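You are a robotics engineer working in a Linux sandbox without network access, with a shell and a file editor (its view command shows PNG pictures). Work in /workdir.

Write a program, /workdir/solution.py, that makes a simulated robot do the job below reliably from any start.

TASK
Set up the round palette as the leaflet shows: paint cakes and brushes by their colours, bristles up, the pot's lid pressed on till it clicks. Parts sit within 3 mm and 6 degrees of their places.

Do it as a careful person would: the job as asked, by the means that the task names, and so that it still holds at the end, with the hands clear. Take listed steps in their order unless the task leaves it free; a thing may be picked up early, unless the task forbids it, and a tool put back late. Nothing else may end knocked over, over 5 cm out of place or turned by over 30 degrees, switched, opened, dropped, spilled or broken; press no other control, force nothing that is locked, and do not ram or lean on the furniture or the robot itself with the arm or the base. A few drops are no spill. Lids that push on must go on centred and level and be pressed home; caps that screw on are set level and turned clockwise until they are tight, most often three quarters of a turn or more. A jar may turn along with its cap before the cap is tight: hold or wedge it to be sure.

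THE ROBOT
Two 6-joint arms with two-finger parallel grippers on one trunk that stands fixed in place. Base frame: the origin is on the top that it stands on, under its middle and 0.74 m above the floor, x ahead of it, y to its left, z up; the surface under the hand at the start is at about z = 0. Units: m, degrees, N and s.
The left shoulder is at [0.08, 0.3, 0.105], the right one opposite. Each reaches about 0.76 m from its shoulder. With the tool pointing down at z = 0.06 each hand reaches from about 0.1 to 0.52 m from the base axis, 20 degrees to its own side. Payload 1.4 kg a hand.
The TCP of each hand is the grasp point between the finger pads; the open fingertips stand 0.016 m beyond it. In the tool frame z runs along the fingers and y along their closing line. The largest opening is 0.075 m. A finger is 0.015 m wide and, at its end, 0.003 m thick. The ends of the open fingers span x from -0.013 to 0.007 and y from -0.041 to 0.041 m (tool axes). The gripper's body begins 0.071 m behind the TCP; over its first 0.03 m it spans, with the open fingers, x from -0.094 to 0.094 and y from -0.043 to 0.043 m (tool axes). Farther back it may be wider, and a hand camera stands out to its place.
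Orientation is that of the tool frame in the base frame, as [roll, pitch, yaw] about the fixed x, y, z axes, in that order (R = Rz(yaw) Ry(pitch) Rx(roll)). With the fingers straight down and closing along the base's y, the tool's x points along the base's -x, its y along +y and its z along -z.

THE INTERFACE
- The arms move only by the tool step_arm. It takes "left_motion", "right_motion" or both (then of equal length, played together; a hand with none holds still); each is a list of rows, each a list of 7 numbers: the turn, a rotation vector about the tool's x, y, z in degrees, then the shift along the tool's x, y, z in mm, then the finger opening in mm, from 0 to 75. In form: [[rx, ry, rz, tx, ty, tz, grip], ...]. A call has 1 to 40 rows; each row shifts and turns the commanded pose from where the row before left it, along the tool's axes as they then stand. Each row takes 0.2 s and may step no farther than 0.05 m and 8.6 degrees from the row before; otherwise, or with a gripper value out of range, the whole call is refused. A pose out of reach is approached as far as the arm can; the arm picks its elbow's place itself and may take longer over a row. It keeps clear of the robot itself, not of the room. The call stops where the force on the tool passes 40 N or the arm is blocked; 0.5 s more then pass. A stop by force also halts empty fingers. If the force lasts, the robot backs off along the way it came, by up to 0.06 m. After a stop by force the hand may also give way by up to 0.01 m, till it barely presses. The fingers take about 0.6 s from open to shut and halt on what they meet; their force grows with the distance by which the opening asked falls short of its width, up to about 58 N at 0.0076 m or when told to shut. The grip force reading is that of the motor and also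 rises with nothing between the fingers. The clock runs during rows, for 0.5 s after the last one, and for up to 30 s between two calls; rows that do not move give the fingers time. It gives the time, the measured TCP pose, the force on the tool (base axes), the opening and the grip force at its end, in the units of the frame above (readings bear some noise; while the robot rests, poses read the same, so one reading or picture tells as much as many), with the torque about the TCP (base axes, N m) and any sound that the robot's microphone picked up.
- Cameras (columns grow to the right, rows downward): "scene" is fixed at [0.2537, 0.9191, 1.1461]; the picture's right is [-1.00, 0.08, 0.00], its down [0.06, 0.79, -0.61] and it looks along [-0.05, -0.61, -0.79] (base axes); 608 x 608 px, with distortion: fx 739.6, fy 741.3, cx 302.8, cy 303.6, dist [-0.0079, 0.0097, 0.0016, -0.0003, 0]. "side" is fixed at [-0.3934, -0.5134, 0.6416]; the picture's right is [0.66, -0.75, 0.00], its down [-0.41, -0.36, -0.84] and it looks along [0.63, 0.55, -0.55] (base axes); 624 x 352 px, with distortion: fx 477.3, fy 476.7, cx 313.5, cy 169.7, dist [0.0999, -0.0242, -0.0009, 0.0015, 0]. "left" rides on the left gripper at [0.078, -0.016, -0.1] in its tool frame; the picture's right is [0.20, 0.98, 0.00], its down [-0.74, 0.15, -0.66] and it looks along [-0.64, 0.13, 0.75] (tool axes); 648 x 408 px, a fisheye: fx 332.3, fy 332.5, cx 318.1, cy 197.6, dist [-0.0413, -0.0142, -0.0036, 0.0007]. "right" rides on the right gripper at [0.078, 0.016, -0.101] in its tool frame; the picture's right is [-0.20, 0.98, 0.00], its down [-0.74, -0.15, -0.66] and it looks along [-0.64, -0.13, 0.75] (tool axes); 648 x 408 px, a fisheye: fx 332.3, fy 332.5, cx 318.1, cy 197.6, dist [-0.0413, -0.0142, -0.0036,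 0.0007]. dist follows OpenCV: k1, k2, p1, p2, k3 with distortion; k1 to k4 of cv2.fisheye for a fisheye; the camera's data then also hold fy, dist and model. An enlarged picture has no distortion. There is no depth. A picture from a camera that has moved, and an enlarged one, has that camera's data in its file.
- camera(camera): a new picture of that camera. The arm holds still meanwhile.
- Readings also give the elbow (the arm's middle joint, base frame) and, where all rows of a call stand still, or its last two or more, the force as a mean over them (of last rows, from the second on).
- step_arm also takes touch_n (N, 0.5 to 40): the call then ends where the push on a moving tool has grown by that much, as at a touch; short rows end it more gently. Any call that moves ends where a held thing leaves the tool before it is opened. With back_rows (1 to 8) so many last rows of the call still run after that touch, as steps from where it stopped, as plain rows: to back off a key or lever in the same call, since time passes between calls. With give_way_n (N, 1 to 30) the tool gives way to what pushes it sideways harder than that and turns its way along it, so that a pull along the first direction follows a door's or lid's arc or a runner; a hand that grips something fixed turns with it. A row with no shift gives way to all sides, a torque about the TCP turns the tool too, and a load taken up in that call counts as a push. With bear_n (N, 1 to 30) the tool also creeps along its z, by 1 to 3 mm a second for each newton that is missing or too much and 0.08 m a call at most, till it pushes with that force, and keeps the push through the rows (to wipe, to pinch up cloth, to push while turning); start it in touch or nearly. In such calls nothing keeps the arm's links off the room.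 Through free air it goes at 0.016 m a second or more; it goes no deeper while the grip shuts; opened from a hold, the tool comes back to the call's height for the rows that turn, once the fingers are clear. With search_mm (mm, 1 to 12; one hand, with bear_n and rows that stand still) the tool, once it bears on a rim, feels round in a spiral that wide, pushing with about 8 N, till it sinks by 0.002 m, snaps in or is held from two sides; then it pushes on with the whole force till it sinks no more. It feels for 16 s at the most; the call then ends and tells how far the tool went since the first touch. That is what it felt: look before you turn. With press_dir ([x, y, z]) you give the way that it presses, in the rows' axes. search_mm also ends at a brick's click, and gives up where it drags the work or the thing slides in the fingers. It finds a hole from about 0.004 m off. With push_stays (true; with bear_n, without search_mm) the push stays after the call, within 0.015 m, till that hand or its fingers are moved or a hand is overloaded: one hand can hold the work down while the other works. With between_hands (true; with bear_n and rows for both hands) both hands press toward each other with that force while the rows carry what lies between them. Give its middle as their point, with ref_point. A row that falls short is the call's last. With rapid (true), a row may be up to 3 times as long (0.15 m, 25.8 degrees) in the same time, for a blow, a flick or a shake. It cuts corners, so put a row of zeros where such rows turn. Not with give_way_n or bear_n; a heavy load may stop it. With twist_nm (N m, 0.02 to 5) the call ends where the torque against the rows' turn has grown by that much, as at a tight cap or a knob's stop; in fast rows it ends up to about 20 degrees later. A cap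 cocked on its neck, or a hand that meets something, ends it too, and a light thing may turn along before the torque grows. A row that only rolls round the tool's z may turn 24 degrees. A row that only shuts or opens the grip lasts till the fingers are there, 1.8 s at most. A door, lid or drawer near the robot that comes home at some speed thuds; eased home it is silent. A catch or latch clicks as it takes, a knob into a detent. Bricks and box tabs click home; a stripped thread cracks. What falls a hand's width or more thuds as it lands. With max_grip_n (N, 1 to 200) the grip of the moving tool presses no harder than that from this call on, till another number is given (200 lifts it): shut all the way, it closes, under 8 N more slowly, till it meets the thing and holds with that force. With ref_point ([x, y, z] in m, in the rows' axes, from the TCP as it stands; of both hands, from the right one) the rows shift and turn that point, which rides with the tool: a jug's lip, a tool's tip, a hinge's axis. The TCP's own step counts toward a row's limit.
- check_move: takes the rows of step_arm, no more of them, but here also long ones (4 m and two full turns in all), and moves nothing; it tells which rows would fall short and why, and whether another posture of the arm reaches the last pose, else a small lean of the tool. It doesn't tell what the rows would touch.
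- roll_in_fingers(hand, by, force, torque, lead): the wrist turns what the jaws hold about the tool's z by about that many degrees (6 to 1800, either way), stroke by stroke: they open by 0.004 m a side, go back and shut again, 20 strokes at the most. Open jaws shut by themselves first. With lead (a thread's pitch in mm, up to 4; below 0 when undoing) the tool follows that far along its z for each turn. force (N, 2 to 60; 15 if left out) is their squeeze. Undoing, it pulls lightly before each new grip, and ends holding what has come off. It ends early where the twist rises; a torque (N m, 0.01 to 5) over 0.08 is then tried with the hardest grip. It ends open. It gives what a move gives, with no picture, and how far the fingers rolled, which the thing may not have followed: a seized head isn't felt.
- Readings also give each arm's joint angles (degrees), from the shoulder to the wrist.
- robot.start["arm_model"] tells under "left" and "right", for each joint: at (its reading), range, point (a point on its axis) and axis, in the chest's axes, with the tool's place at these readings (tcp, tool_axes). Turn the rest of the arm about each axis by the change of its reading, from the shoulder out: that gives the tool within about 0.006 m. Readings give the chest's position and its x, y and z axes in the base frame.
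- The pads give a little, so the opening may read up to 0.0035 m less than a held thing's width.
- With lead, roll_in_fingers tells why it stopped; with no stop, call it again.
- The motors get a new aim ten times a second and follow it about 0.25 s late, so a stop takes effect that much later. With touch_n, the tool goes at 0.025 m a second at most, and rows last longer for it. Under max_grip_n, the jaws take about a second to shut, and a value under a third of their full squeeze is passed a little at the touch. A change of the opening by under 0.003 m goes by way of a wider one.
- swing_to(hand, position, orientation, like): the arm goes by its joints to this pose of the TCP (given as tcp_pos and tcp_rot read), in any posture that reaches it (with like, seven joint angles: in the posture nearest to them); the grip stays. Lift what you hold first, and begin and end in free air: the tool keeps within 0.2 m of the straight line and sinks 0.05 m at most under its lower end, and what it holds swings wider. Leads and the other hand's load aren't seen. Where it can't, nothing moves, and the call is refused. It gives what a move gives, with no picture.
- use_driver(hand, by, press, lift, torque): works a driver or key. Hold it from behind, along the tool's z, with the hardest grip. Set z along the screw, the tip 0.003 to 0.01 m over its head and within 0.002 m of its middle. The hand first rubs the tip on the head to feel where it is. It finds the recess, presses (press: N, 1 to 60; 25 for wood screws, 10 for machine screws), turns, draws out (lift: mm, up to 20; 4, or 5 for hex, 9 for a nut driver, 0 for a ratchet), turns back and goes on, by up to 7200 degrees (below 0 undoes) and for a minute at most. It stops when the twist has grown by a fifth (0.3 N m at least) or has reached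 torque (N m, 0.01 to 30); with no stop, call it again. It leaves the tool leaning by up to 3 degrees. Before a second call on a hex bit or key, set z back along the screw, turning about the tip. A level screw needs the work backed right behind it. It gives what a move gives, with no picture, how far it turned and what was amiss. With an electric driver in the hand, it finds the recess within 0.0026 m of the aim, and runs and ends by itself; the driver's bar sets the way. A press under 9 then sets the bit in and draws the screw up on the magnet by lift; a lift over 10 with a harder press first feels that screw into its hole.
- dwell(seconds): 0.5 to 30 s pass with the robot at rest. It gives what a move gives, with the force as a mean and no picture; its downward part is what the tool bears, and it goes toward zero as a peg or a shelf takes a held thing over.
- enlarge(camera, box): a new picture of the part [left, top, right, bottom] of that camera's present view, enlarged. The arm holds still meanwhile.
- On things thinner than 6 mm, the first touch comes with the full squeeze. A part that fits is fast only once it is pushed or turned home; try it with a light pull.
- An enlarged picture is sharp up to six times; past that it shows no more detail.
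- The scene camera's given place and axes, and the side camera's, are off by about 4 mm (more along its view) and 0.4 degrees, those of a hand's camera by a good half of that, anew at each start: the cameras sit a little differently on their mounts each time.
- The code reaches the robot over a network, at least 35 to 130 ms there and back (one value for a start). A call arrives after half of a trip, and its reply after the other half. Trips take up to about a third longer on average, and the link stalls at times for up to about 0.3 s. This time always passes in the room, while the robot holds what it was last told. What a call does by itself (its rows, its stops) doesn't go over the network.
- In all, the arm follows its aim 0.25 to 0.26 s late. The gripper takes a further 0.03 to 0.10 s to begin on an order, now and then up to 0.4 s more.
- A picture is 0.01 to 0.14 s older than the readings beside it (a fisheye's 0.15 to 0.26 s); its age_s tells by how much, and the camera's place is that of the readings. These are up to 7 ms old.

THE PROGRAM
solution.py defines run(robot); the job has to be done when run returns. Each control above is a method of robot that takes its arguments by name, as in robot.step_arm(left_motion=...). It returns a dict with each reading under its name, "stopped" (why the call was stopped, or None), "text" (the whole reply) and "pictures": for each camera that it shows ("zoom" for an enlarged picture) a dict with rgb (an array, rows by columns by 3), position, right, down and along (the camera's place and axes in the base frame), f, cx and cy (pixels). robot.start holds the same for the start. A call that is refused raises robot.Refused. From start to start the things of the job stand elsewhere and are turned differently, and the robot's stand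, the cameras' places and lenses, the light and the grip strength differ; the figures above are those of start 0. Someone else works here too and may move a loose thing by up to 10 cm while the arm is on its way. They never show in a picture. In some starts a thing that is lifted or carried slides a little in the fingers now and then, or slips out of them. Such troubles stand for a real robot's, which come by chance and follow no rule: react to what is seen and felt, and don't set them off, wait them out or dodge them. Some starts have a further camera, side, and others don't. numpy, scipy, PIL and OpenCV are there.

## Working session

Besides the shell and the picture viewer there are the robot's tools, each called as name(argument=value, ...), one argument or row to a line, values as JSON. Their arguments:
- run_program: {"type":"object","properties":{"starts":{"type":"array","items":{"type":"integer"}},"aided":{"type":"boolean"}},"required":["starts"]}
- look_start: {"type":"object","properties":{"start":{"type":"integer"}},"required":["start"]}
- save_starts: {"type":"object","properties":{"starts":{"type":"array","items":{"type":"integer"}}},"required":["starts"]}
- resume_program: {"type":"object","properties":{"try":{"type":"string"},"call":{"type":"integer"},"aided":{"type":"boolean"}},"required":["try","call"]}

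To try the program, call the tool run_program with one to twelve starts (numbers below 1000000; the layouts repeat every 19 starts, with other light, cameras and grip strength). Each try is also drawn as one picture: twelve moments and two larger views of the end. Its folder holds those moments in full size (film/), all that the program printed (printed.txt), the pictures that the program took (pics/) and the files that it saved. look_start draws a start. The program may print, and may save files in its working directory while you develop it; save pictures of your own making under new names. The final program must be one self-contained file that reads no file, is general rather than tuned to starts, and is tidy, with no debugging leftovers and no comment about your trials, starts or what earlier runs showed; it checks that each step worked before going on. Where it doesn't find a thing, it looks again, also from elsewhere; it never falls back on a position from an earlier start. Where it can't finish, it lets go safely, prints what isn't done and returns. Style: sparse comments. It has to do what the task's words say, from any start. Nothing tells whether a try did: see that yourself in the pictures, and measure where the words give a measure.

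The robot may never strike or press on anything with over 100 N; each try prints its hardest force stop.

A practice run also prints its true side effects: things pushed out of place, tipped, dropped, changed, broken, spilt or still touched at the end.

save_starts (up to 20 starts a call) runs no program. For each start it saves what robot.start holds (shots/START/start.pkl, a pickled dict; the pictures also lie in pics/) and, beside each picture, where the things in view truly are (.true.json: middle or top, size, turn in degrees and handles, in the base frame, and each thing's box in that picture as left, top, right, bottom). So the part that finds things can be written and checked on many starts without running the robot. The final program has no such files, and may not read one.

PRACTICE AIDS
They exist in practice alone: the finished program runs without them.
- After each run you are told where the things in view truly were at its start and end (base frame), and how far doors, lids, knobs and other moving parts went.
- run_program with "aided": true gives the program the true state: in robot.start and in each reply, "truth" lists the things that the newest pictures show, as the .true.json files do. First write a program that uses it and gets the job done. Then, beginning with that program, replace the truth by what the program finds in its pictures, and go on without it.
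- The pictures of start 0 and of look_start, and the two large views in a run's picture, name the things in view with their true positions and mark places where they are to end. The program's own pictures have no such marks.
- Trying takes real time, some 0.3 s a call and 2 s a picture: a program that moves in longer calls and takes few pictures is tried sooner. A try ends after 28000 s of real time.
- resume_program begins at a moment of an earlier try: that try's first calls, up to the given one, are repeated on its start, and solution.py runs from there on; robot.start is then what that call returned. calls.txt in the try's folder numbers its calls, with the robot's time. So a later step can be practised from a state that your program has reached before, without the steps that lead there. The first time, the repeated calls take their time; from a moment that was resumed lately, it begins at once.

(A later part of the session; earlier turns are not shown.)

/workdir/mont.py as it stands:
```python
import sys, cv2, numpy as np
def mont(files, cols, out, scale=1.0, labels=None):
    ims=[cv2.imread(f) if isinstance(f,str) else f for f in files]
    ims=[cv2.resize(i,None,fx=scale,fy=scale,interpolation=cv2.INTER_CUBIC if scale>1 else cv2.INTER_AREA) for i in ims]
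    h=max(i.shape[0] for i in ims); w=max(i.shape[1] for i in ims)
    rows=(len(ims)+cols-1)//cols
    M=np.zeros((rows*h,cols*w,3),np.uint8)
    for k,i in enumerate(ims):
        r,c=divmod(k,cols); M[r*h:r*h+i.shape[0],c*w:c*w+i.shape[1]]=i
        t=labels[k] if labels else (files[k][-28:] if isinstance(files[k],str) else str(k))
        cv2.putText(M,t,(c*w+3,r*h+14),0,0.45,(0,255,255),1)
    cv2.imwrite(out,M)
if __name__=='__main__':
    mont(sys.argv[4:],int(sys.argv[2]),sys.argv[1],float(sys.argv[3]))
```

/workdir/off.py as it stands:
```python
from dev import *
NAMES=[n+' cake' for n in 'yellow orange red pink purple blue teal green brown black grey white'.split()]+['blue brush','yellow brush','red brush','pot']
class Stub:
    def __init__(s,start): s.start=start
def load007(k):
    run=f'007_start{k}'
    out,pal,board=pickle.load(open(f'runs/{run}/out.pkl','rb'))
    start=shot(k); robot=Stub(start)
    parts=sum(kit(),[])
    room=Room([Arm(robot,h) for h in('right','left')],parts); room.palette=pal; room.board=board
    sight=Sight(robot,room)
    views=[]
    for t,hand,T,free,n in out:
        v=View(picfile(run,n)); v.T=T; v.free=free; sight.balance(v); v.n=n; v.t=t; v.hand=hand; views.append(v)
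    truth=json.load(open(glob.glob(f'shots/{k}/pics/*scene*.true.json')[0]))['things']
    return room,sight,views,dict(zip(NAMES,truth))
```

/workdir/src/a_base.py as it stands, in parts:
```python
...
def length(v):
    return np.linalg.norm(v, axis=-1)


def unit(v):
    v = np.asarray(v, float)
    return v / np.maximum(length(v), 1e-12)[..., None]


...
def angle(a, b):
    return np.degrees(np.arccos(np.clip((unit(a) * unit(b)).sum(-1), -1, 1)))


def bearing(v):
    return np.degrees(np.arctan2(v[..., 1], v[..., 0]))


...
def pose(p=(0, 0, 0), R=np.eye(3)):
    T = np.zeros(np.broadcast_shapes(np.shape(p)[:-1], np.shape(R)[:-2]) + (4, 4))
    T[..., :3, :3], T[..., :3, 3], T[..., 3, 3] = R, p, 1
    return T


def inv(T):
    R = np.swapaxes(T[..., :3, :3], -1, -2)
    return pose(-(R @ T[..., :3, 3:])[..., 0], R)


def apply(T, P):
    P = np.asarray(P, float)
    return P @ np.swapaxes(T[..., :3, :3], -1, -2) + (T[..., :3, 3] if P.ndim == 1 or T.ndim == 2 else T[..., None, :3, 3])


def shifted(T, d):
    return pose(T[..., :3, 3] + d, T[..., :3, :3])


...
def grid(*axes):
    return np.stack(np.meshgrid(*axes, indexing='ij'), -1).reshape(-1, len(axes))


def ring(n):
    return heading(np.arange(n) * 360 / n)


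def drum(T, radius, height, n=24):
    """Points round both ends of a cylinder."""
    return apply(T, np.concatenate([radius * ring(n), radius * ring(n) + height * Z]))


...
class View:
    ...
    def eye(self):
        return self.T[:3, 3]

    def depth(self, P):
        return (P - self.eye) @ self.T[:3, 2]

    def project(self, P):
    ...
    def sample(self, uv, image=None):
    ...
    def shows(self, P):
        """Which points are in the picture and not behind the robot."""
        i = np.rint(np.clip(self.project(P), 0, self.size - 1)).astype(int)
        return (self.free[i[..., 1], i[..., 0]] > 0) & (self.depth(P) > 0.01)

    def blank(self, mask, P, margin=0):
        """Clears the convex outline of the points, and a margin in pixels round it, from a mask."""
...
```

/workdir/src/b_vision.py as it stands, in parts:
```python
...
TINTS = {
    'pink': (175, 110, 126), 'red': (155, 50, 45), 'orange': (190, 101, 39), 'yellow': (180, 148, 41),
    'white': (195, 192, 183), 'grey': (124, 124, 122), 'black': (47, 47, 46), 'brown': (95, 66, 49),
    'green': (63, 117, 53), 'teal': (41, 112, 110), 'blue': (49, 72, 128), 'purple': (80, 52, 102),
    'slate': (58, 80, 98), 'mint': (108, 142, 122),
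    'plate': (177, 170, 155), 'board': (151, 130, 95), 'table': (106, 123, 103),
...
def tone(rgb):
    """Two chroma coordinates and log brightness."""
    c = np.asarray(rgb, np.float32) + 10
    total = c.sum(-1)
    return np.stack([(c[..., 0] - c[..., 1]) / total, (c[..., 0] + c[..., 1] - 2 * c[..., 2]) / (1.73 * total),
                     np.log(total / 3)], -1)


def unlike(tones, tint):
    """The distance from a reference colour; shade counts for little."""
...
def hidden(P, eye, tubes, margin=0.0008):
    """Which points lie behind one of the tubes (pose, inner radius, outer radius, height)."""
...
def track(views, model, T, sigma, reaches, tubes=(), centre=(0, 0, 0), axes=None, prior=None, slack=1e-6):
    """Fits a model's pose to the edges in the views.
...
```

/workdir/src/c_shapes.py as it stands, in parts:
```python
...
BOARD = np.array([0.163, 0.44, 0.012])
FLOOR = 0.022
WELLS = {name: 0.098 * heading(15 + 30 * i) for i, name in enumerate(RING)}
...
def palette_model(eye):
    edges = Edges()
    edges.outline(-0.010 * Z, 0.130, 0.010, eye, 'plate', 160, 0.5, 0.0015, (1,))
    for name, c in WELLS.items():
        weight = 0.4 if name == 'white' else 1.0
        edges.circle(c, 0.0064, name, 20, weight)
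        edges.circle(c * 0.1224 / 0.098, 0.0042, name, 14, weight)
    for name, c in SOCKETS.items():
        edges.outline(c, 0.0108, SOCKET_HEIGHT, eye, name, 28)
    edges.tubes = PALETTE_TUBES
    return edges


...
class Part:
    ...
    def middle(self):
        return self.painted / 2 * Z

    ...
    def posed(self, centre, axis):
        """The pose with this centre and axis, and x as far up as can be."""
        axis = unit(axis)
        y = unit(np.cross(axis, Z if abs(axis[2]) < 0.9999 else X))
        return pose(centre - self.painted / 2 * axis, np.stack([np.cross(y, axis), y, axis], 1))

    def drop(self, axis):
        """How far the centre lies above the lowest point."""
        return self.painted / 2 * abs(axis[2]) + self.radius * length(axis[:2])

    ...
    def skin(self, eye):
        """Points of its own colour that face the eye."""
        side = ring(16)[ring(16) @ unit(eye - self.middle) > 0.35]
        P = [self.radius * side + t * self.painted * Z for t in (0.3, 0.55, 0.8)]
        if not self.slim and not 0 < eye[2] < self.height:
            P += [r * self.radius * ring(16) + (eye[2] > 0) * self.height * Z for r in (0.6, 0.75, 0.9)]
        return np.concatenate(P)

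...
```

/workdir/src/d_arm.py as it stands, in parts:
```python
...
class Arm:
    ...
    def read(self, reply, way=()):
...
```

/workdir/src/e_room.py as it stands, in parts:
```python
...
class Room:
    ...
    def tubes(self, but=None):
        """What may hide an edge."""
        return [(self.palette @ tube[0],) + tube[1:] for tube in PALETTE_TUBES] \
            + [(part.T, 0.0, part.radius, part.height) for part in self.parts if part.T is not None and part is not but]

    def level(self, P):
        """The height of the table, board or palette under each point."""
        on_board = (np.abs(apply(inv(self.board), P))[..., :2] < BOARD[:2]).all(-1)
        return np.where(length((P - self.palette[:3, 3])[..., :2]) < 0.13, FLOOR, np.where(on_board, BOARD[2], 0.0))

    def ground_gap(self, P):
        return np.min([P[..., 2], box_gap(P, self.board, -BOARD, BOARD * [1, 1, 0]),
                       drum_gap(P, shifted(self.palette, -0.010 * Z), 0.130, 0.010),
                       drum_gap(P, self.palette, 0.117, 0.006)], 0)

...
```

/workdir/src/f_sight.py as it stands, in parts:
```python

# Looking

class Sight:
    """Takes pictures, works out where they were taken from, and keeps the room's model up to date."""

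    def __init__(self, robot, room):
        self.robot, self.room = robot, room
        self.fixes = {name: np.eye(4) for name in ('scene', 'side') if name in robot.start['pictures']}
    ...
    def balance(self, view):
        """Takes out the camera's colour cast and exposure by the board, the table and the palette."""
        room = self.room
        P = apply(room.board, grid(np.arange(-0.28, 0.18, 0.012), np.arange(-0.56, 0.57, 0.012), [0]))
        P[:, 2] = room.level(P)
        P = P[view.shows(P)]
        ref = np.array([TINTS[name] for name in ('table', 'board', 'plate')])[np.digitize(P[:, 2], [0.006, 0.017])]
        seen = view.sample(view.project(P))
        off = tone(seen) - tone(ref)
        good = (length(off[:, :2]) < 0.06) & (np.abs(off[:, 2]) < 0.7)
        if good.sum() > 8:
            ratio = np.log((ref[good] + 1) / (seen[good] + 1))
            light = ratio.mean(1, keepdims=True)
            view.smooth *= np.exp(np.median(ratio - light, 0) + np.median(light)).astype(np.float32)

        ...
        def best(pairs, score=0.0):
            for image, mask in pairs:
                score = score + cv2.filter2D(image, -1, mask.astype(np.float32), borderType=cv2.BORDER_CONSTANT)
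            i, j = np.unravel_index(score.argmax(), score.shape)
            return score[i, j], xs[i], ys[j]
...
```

View /workdir/v/a.png

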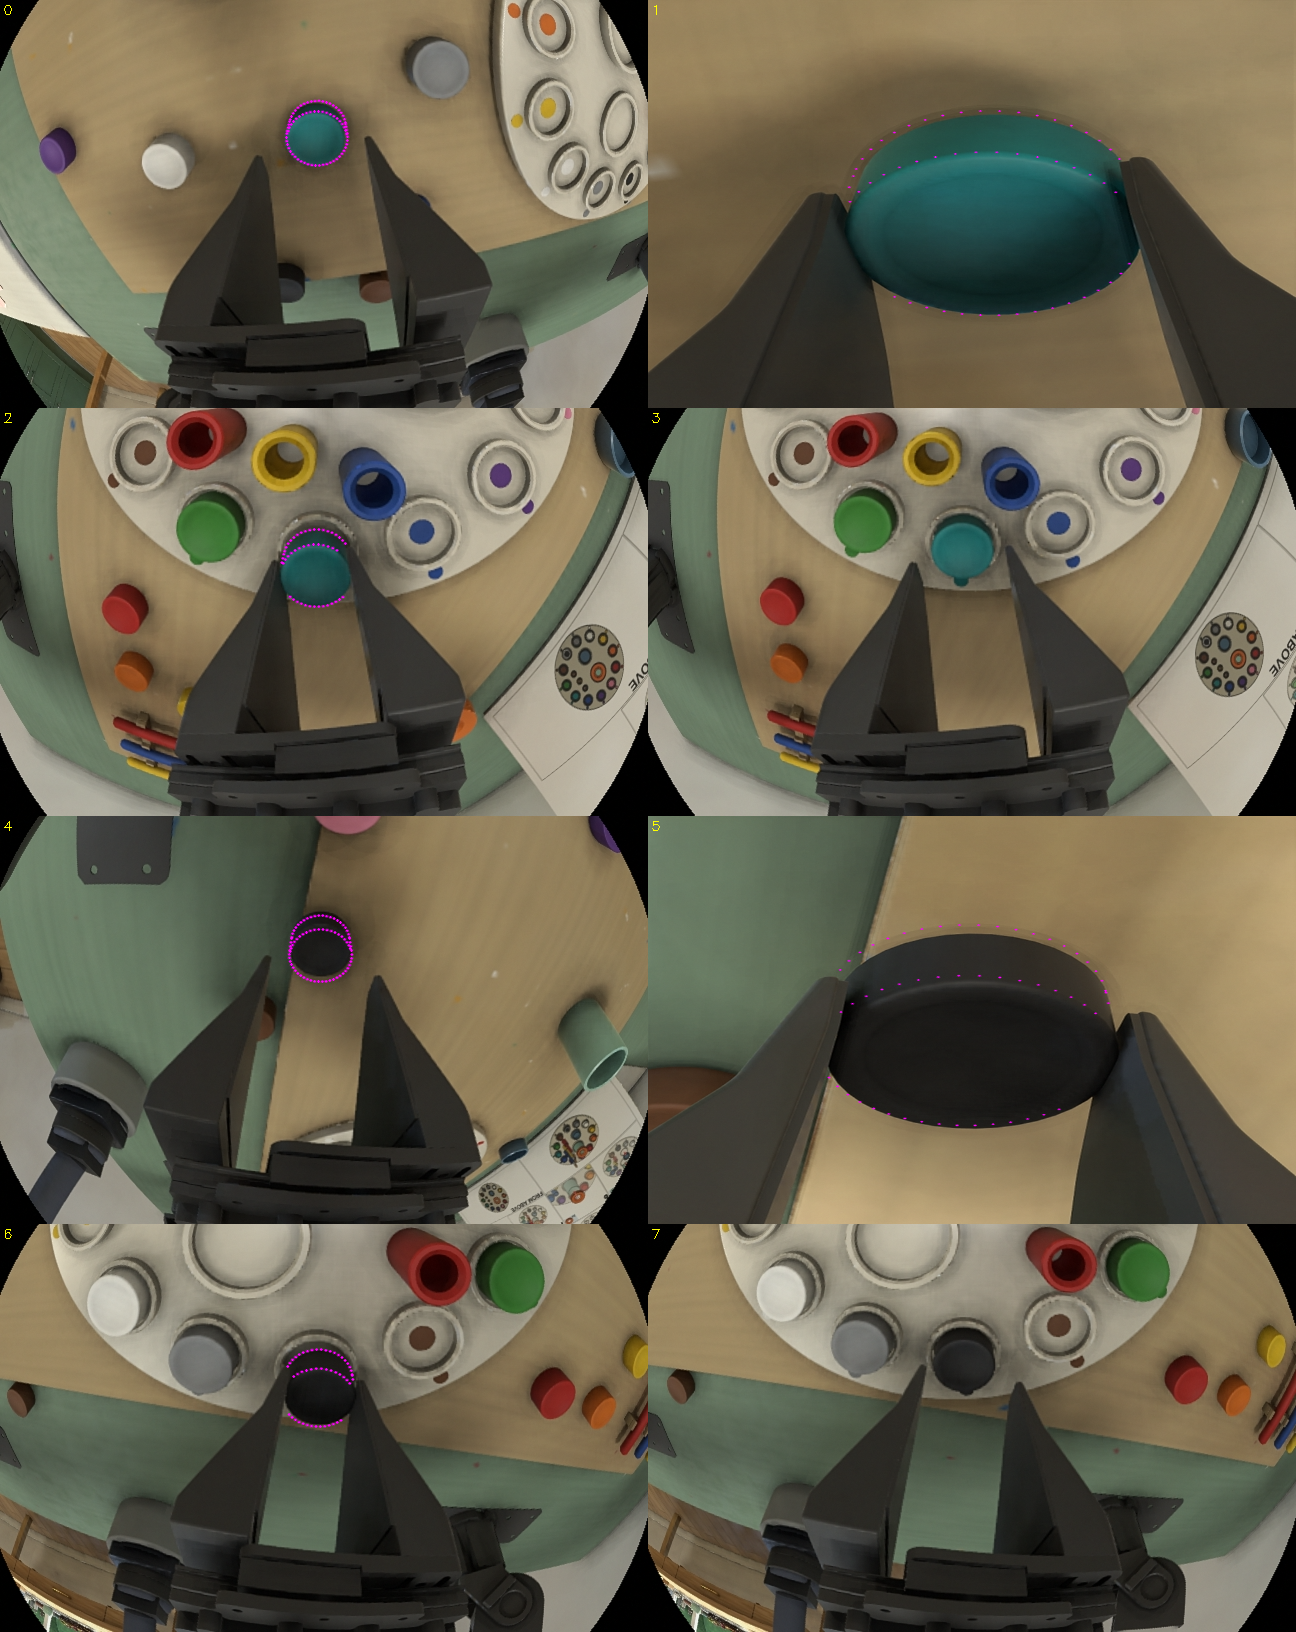

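```bash
cd /workdir
sed -i 's/^FLOOR = 0.022/FLOOR = 0.024/; s/edges.outline(-0.010 \* Z, 0.130, 0.010,/edges.outline(-0.012 * Z, 0.130, 0.012,/; s/edges.outline(0.107 \* Z, 0.0049, 0.02, eye, .., 16, 0.3, 0.0, ())/edges.outline(0.107 * Z, 0.0049, 0.028, eye, '"''"', 16, 0.7, 0.0, ())/' src/c_shapes.py && sed -i 's/shifted(self.palette, -0.010 \* Z), 0.130, 0.010)/shifted(self.palette, -0.012 * Z), 0.130, 0.012)/' src/e_room.py && sed -i 's/np.digitize(P\[:, 2\], \[0.006, 0.017\])/np.digitize(P[:, 2], [0.006, 0.018])/' src/f_sight.py && git init -q . 2>/dev/null; cat > .gitignore <<'E'
runs
shots
start0
v
old
*.pkl
__pycache__
E
cat > src/f_spot.py <<'E'


# Finding the parts

class Finder:
    """Finds and follows parts in pictures."""
    LEVELS = np.array([0, BOARD[2], FLOOR])

    def __init__(self, room):
        self.room = room

    def visible(self, part, T, view):
        """The points of a part's skin that a view shows, and their share."""
        P = apply(T, part.skin(apply(inv(T), view.eye)))
        keep = view.shows(P)
        keep[keep] = ~hidden(P[keep], view.eye, self.room.tubes(part))
        return P[keep], keep.mean()

    def witnesses(self, part, T, views):
        """The views that show a pose best."""
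        views = [view for view in views if self.visible(part, T, view)[1] > 0.6]
        return sorted(views, key=lambda view: length(view.eye - T[:3, 3]) / view.f[0])[:5]

    def light(self, view, centre, radius):
        """How much brighter the ground round a thing is than usual, as a logarithm."""
        P = centre + np.concatenate([(radius + r) * ring(24) for r in (0.012, 0.02, 0.03)])
        P[:, 2] = self.room.level(P)
        P = P[view.shows(P)]
        off = tone(view.sample(view.project(P))) - tone(ground_tints(P))
        good = length(off[:, :2]) < 0.035
        return np.percentile(off[good, 2], 65) if good.sum() > 5 else 0.0

    def colour(self, part, T, views):
        """The tone of what the views show at a pose."""
        tones = []
        for view in views:
            P = self.visible(part, T, view)[0]
            if len(P) > 3:
                seen = tone(view.sample(view.project(P)))
                lit = np.median(seen[seen[:, 2] >= np.median(seen[:, 2])], 0)
                tones.append(lit - [0, 0, self.light(view, apply(T, part.middle), part.radius)])
        return np.median(tones, 0) if tones else np.full(3, np.inf)

    def mismatch(self, part, T, views):
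        """How unlike the part's colour that is; infinite where it fits another missing part of its shape better."""
        seen = self.colour(part, T, views)
        rivals = [other.tint for other in self.room.parts if other.T is None and other.radius == part.radius]
        own = unlike(seen, part.tint)
        return own if all(own <= unlike(seen, tint) for tint in rivals) else np.inf

    def fit(self, part, views, T, sigma, reaches):
        return track(views, part.model, T, sigma, reaches, self.room.tubes(part), part.middle, np.eye(3), slack=0.0007)

    def stood(self, part, T):
        """The upright pose on the ground that T is close to, if there is one."""
        centre = apply(T, part.middle)
        z = self.LEVELS[np.abs(self.LEVELS - centre[2] + part.middle[2]).argmin()]
        if abs(T[2, 2]) > 0.985 and abs(centre[2] - part.middle[2] - z) < 0.004:
            return part.posed(np.r_[centre[:2], z + part.middle[2]], Z * np.sign(T[2, 2]))
        return None

    def refine(self, part, views, T, reaches=(8, 5, 3, 2)):
        """Fits a part's pose from one that is nearly right."""
        fit = self.fit(part, views, T, [0.006, 0.006, 0.003, 8, 8, 8], reaches)
        upright = self.stood(part, fit.T)
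        if upright is not None:
            other = self.fit(part, views, upright, [0.004, 0.004, 0.0005, 0.01, 0.01, 0.01], (4, 3, 2))
            if other.share > fit.share - 0.1:
                fit = other
        fit.T = part.posed(apply(fit.T, part.middle), fit.T[:3, 2])
        return fit

    def settle(self, part, views, spot, axes):
        """The best fit of a part that lies about at a spot with its axis along one of the axes."""
        fits = []
        for axis in axes:
            T = part.posed(np.r_[spot[:2], max(spot[2], self.room.level(spot) + part.drop(axis))], axis)
            fits.append(self.fit(part, views, T, [0.01, 0.01, 0.008, 25, 25, 25], (16, 11, 7, 4, 3)))
            if fits[0].share > 0.8 and self.stood(part, fits[0].T) is not None:
                break
        return self.refine(part, views, max(fits, key=lambda fit: fit.share).T, (4, 3, 2))

    def unclaimed(self, part, view):
        """The part of a picture that shows neither the robot, nor a socket, nor another known part."""
        free = view.free.copy()
        for T, inner, radius, height in self.room.tubes(part):
            if not inner:
                view.blank(free, drum(T, radius, height, 12), 1)
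        return free

    def hints(self, part, views):
        """The places that most have a part's colour and size, each with the axes that it may have there."""
        step = 0.003
        xs, ys = np.arange(-0.05, 0.68, step), self.room.board[1, 3] + np.arange(-0.6, 0.62, step)
        P = grid(xs, ys, [0])
        P[:, 2] = self.room.level(P) + (0.011 if part.slim else part.middle[2])
        like, weight = np.zeros((2, len(P)), np.float32)
        for view in views:
            uv = view.project(P)
            keep = np.flatnonzero((view.sample(uv, self.unclaimed(part, view)) > 0) & (view.depth(P) > 0.02))
            w = np.minimum(view.f[0] * (view.eye[2] - P[keep, 2]) / length(P[keep] - view.eye) ** 2 / 1000, 1.5) ** 2
            like[keep] += w * np.exp(-unlike(tone(view.sample(uv[keep])), part.tint) ** 2 / 8)
            weight[keep] += w
        like = (like / (weight + 0.05)).reshape(len(xs), -1)
        K = grid(*[np.arange(-24, 25) * step] * 2, [0]).reshape(49, 49, 3)
        if part.slim:
            axes = [[axis, -axis] for axis in ring(48)[:24]]
            edges = [np.maximum(np.abs(K @ axis) - part.middle[2], np.abs(K @ np.cross(Z, axis)) - part.radius) for axis, _ in axes]
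        else:
            axes = [[Z] + [unit(out + Z * rise) for rise in (1.4, 0.01) for out in ring(8)]]
            edges = [length(K) - part.radius]
        scores = []
        for edge in edges:
            inside, outside = edge < 0, (edge > 0.006) & (edge < 0.016)
            kernel = inside / inside.sum() - 0.8 * outside / outside.sum()
            scores.append(cv2.filter2D(like, -1, kernel, borderType=cv2.BORDER_CONSTANT).ravel())
        score, which = np.max(scores, 0), np.argmax(scores, 0)
        least = max(0.1, 0.4 * score.max())
        for _ in range(4):
            k = score.argmax()
            if score[k] > least:
                yield P[k], axes[which[k]]
            score[length(P - P[k]) < max(1.5 * part.radius, part.middle[2])] = 0

    def find(self, part, views):
        """Looks for a part anywhere in the views, and notes its pose if it is there."""
        found = []
        for spot, axes in self.hints(part, views):
            near = self.witnesses(part, part.posed(spot, axes[0]), views)
            if near and unlike(self.colour(part, part.posed(spot, axes[0]), near), part.tint) < 5:
                fit = self.settle(part, near, spot, axes)
                centre = apply(fit.T, part.middle)
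                score = fit.share - 0.1 * self.mismatch(part, fit.T, near)
                if fit.share > 0.5 and score > 0.35 and -0.012 < centre[2] - part.drop(fit.T[:3, 2]) - self.room.level(centre) < 0.04:
                    found.append((score, fit.T))
        if found:
            part.T = max(found, key=lambda entry: entry[0])[1]
            part.score = max(found, key=lambda entry: entry[0])[0]
        return bool(found)
E
python3 - <<'E'
s=open('/workdir/src/f_sight.py').read()
s=s.replace("ref = np.array([TINTS[name] for name in ('table', 'board', 'plate')])[np.digitize(P[:, 2], [0.006, 0.018])]","ref = ground_tints(P)")
s=s.replace('''# Looking

''','''# Looking

def ground_tints(P):
    return np.array([TINTS[name] for name in ('table', 'board', 'plate')])[np.digitize(P[:, 2], [0.006, 0.018])]


''')
open('/workdir/src/f_sight.py','w').write(s)
s=open('/workdir/off.py').read()
s=s.replace("room.palette=pal;","room.palette=shifted(pal,.002*Z);").replace("v.T=T;","v.T=shifted(T,.002*Z);")
open('/workdir/off.py','w').write(s)
E
cat > /tmp/t6.py <<'E'
import sys; sys.path.insert(0,'/workdir')
from off import *
k=int(sys.argv[1])
room,sight,views,truth=load007(k)
F=Finder(room)
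vs=[v for v in views if v.model][::3]
print(len(vs))
order=sorted(room.parts,key=lambda p:-p.radius*p.height)
for p in order:
    t=time.time(); ok=F.find(p,vs)
    if not ok: print(k,p.name,'NOT FOUND',[h[0] for h in F.hints(p,vs)],truth.get(p.name,{}).get('centre')); continue
    tr=truth.get(p.name); c=p.centre if not p.slim else apply(p.T,.075*Z)
    near=F.witnesses(p,p.T,vs); col=F.colour(p,p.T,near)
    print(k,'%-13s'%p.name,'score %.2f'%p.score,len(near),((c-tr['centre'])*1e3).round(1) if tr else c,'tilt %.0f'%angle(p.T[:3,2],Z),tr and tr['tilt'],'az %.0f'%bearing(p.T[:3,2]),'dtone',col-tone(TINTS[p.tint]),'%.1fs'%(time.time()-t))
E
python3 /tmp/t6.py 4 > /tmp/o1 2>&1 & python3 /tmp/t6.py 9 > /tmp/o2 2>&1; wait; cat /tmp/o1 /tmp/o2 | cut -c1-170
```

```text
9
4 pot           score 0.75 1 [ 2.8 -6.2  1.2] tilt 8 0 az 83 dtone [0.021 0.006 0.047] 2.8s
4 blue brush    score 0.69 4 [ 3.3 -4.5 -0.7] tilt 90 90 az 0 dtone [0.009 0.024 0.258] 0.8s
4 yellow brush  score 0.52 4 [ 3.2 -4.3  1.2] tilt 89 90 az 0 dtone [-0.004 -0.014  0.408] 1.3s
4 red brush     score 0.63 4 [ 3.2 -4.7 -1.6] tilt 90 90 az -0 dtone [-0.001  0.005  0.262] 1.2s
4 dish NOT FOUND [array([0.145, 0.077, 0.009]), array([ 0.058, -0.238,  0.009]), array([0.082, 0.362, 0.009]), array([ 0.091, -0.241,  0.009])] None
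4 lid           score 0.92 2 [ 0.492 -0.266  0.019] tilt 0 None az 174 dtone [-0.008 -0.03  -0.029] 2.8s
4 pink cake     score 0.70 2 [ 3.  -3.5  0.6] tilt 92 90 az -5 dtone [ 0.003  0.007 -0.26 ] 2.9s
4 red cake      score 0.92 4 [ 3.5 -3.2 -0.2] tilt 0 0 az 91 dtone [-0.041 -0.022  0.034] 0.6s
4 orange cake   score 0.88 5 [ 3.7 -3.8 -0.2] tilt 0 0 az 62 dtone [-0.011 -0.029  0.017] 3.2s
4 yellow cake   score 0.83 5 [ 4.1 -3.6 -0.3] tilt 0 0 az 112 dtone [0.002 0.008 0.076] 0.6s
4 green cake    score 0.88 4 [ 4.  -3.5 -0. ] tilt 0 0 az 130 dtone [ 0.021 -0.01   0.032] 0.5s
4 teal cake     score 0.86 2 [ 3.3 -2.2 -0.2] tilt 0 0 az -155 dtone [0.029 0.019 0.091] 0.4s
4 blue cake     score 0.89 4 [ 3.  -2.8 -0.2] tilt 0 0 az 172 dtone [0.011 0.04  0.045] 0.6s
4 purple cake NOT FOUND [array([0.25 , 0.281, 0.02 ])] [0.247, 0.285, 0.02]
4 white cake    score 0.81 1 [ 2.8 -2.2 -0.2] tilt 0 0 az 94 dtone [0.004 0.006 0.032] 2.5s
4 grey cake     score 0.86 2 [ 3.5 -2.3 -0.3] tilt 0 0 az 151 dtone [ 0.002  0.003 -0.002] 3.2s
4 black cake    score 0.87 2 [ 2.2 -2.1 -0.2] tilt 0 0 az -7 dtone [0.001 0.005 0.011] 4.7s
4 brown cake    score 0.87 4 [ 2.9 -2.3 -0.1] tilt 0 0 az 59 dtone [-0.013 -0.018  0.017] 5.9s
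/workdir/src/f_spot.py:17: RuntimeWarning: Mean of empty slice.
  return P[keep], keep.mean()
numpy/_core/_methods.py:144: RuntimeWarning: invalid value encountered in s
  ret = ret.dtype.type(ret / rcount)
11
9 pot           score 0.56 2 [ 6.9  3.7 -0. ] tilt 0 0 az 37 dtone [ 0.017  0.    -0.105] 2.1s
9 blue brush    score 0.77 4 [ 5.9  1.4 -1. ] tilt 90 90 az -0 dtone [-0.003 -0.004  0.302] 0.8s
9 yellow brush  score 0.64 2 [ 5.7  1.5 -0.8] tilt 91 90 az -0 dtone [0.003 0.001 0.425] 1.1s
9 red brush     score 0.77 4 [ 5.6  1.8 -1. ] tilt 91 90 az -0 dtone [0.021 0.01  0.16 ] 1.3s
9 dish          score 0.63 1 [0.399 0.319 0.021] tilt 0 None az 21 dtone [ 0.024  0.05  -0.092] 1.2s
9 lid           score 0.88 5 [ 0.418 -0.11   0.019] tilt 0 None az -179 dtone [-0.013 -0.039 -0.015] 1.0s
9 pink cake     score 0.84 5 [ 4.8  4.  -0.1] tilt 0 0 az -161 dtone [0.001 0.004 0.028] 0.6s
9 red cake      score 0.78 2 [ 5.2  1.9 -0.1] tilt 38 40 az 178 dtone [-0.029 -0.019 -0.073] 1.2s
9 orange cake   score 0.84 1 [6.  1.5 0.3] tilt 31 32 az 175 dtone [-0.006 -0.031 -0.169] 0.8s
9 yellow cake   score 0.78 3 [6.  2.3 0. ] tilt 0 0 az -154 dtone [ 0.004 -0.009  0.069] 0.5s
9 green cake    score 0.85 3 [ 5.9  2.3 -0.3] tilt 0 0 az 109 dtone [ 0.021 -0.01  -0.052] 0.6s
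9 teal cake     score 0.83 5 [ 5.2  3.6 -0.3] tilt 0 0 az -91 dtone [0.048 0.026 0.099] 0.6s
9 blue cake     score 0.91 5 [ 5.3  3.2 -0.1] tilt 0 0 az -96 dtone [0.013 0.025 0.056] 0.7s
9 purple cake   score 0.89 2 [ 5.7  4.5 -0.3] tilt 0 0 az 51 dtone [-0.016  0.011  0.124] 0.5s
9 white cake    score 0.80 5 [5.2 3.8 0.1] tilt 0 0 az -127 dtone [-0.001 -0.001  0.011] 4.2s
9 grey cake     score 0.86 5 [ 5.2  3.1 -0. ] tilt 0 0 az -158 dtone [-0.    -0.002 -0.022] 4.1s
9 black cake    score 0.68 5 [ 4.2  3.6 -0.3] tilt 32 33 az 178 dtone [-0.005 -0.005  0.2  ] 4.8s
9 brown cake    score 0.83 5 [5.1 3.3 0.1] tilt 0 0 az -155 dtone [-0.011 -0.005  0.047] 5.4s
```

```bash
cd /workdir && python3 - <<'E'
from dev import *
adj={'red':(-.03,-.017,0),'orange':(-.01,-.03,0),'yellow':(0,0,.07),'green':(.02,-.01,0),'teal':(.035,.022,.09),'blue':(.009,.025,.05),'purple':(-.012,.011,.1),'brown':(-.012,-.011,.03),'mint':(.018,.003,-.03),'slate':(.02,.04,-.07)}
for n,d in adj.items():
    t=tone(TINTS[n])+d; tot=3*np.exp(t[2]); b=(tot-1.73*tot*t[1])/3; r=(tot-b+t[0]*tot)/2; g=tot-b-r
    print(n,tuple(int(round(x-10)) for x in(r,g,b)))
E
```

```text
red (149, 53, 48)
orange (185, 100, 45)
yellow (194, 159, 45)
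green (65, 114, 55)
teal (53, 120, 117)
blue (55, 77, 131)
purple (89, 61, 112)
brown (96, 69, 52)
mint (108, 134, 117)
slate (59, 74, 85)
```

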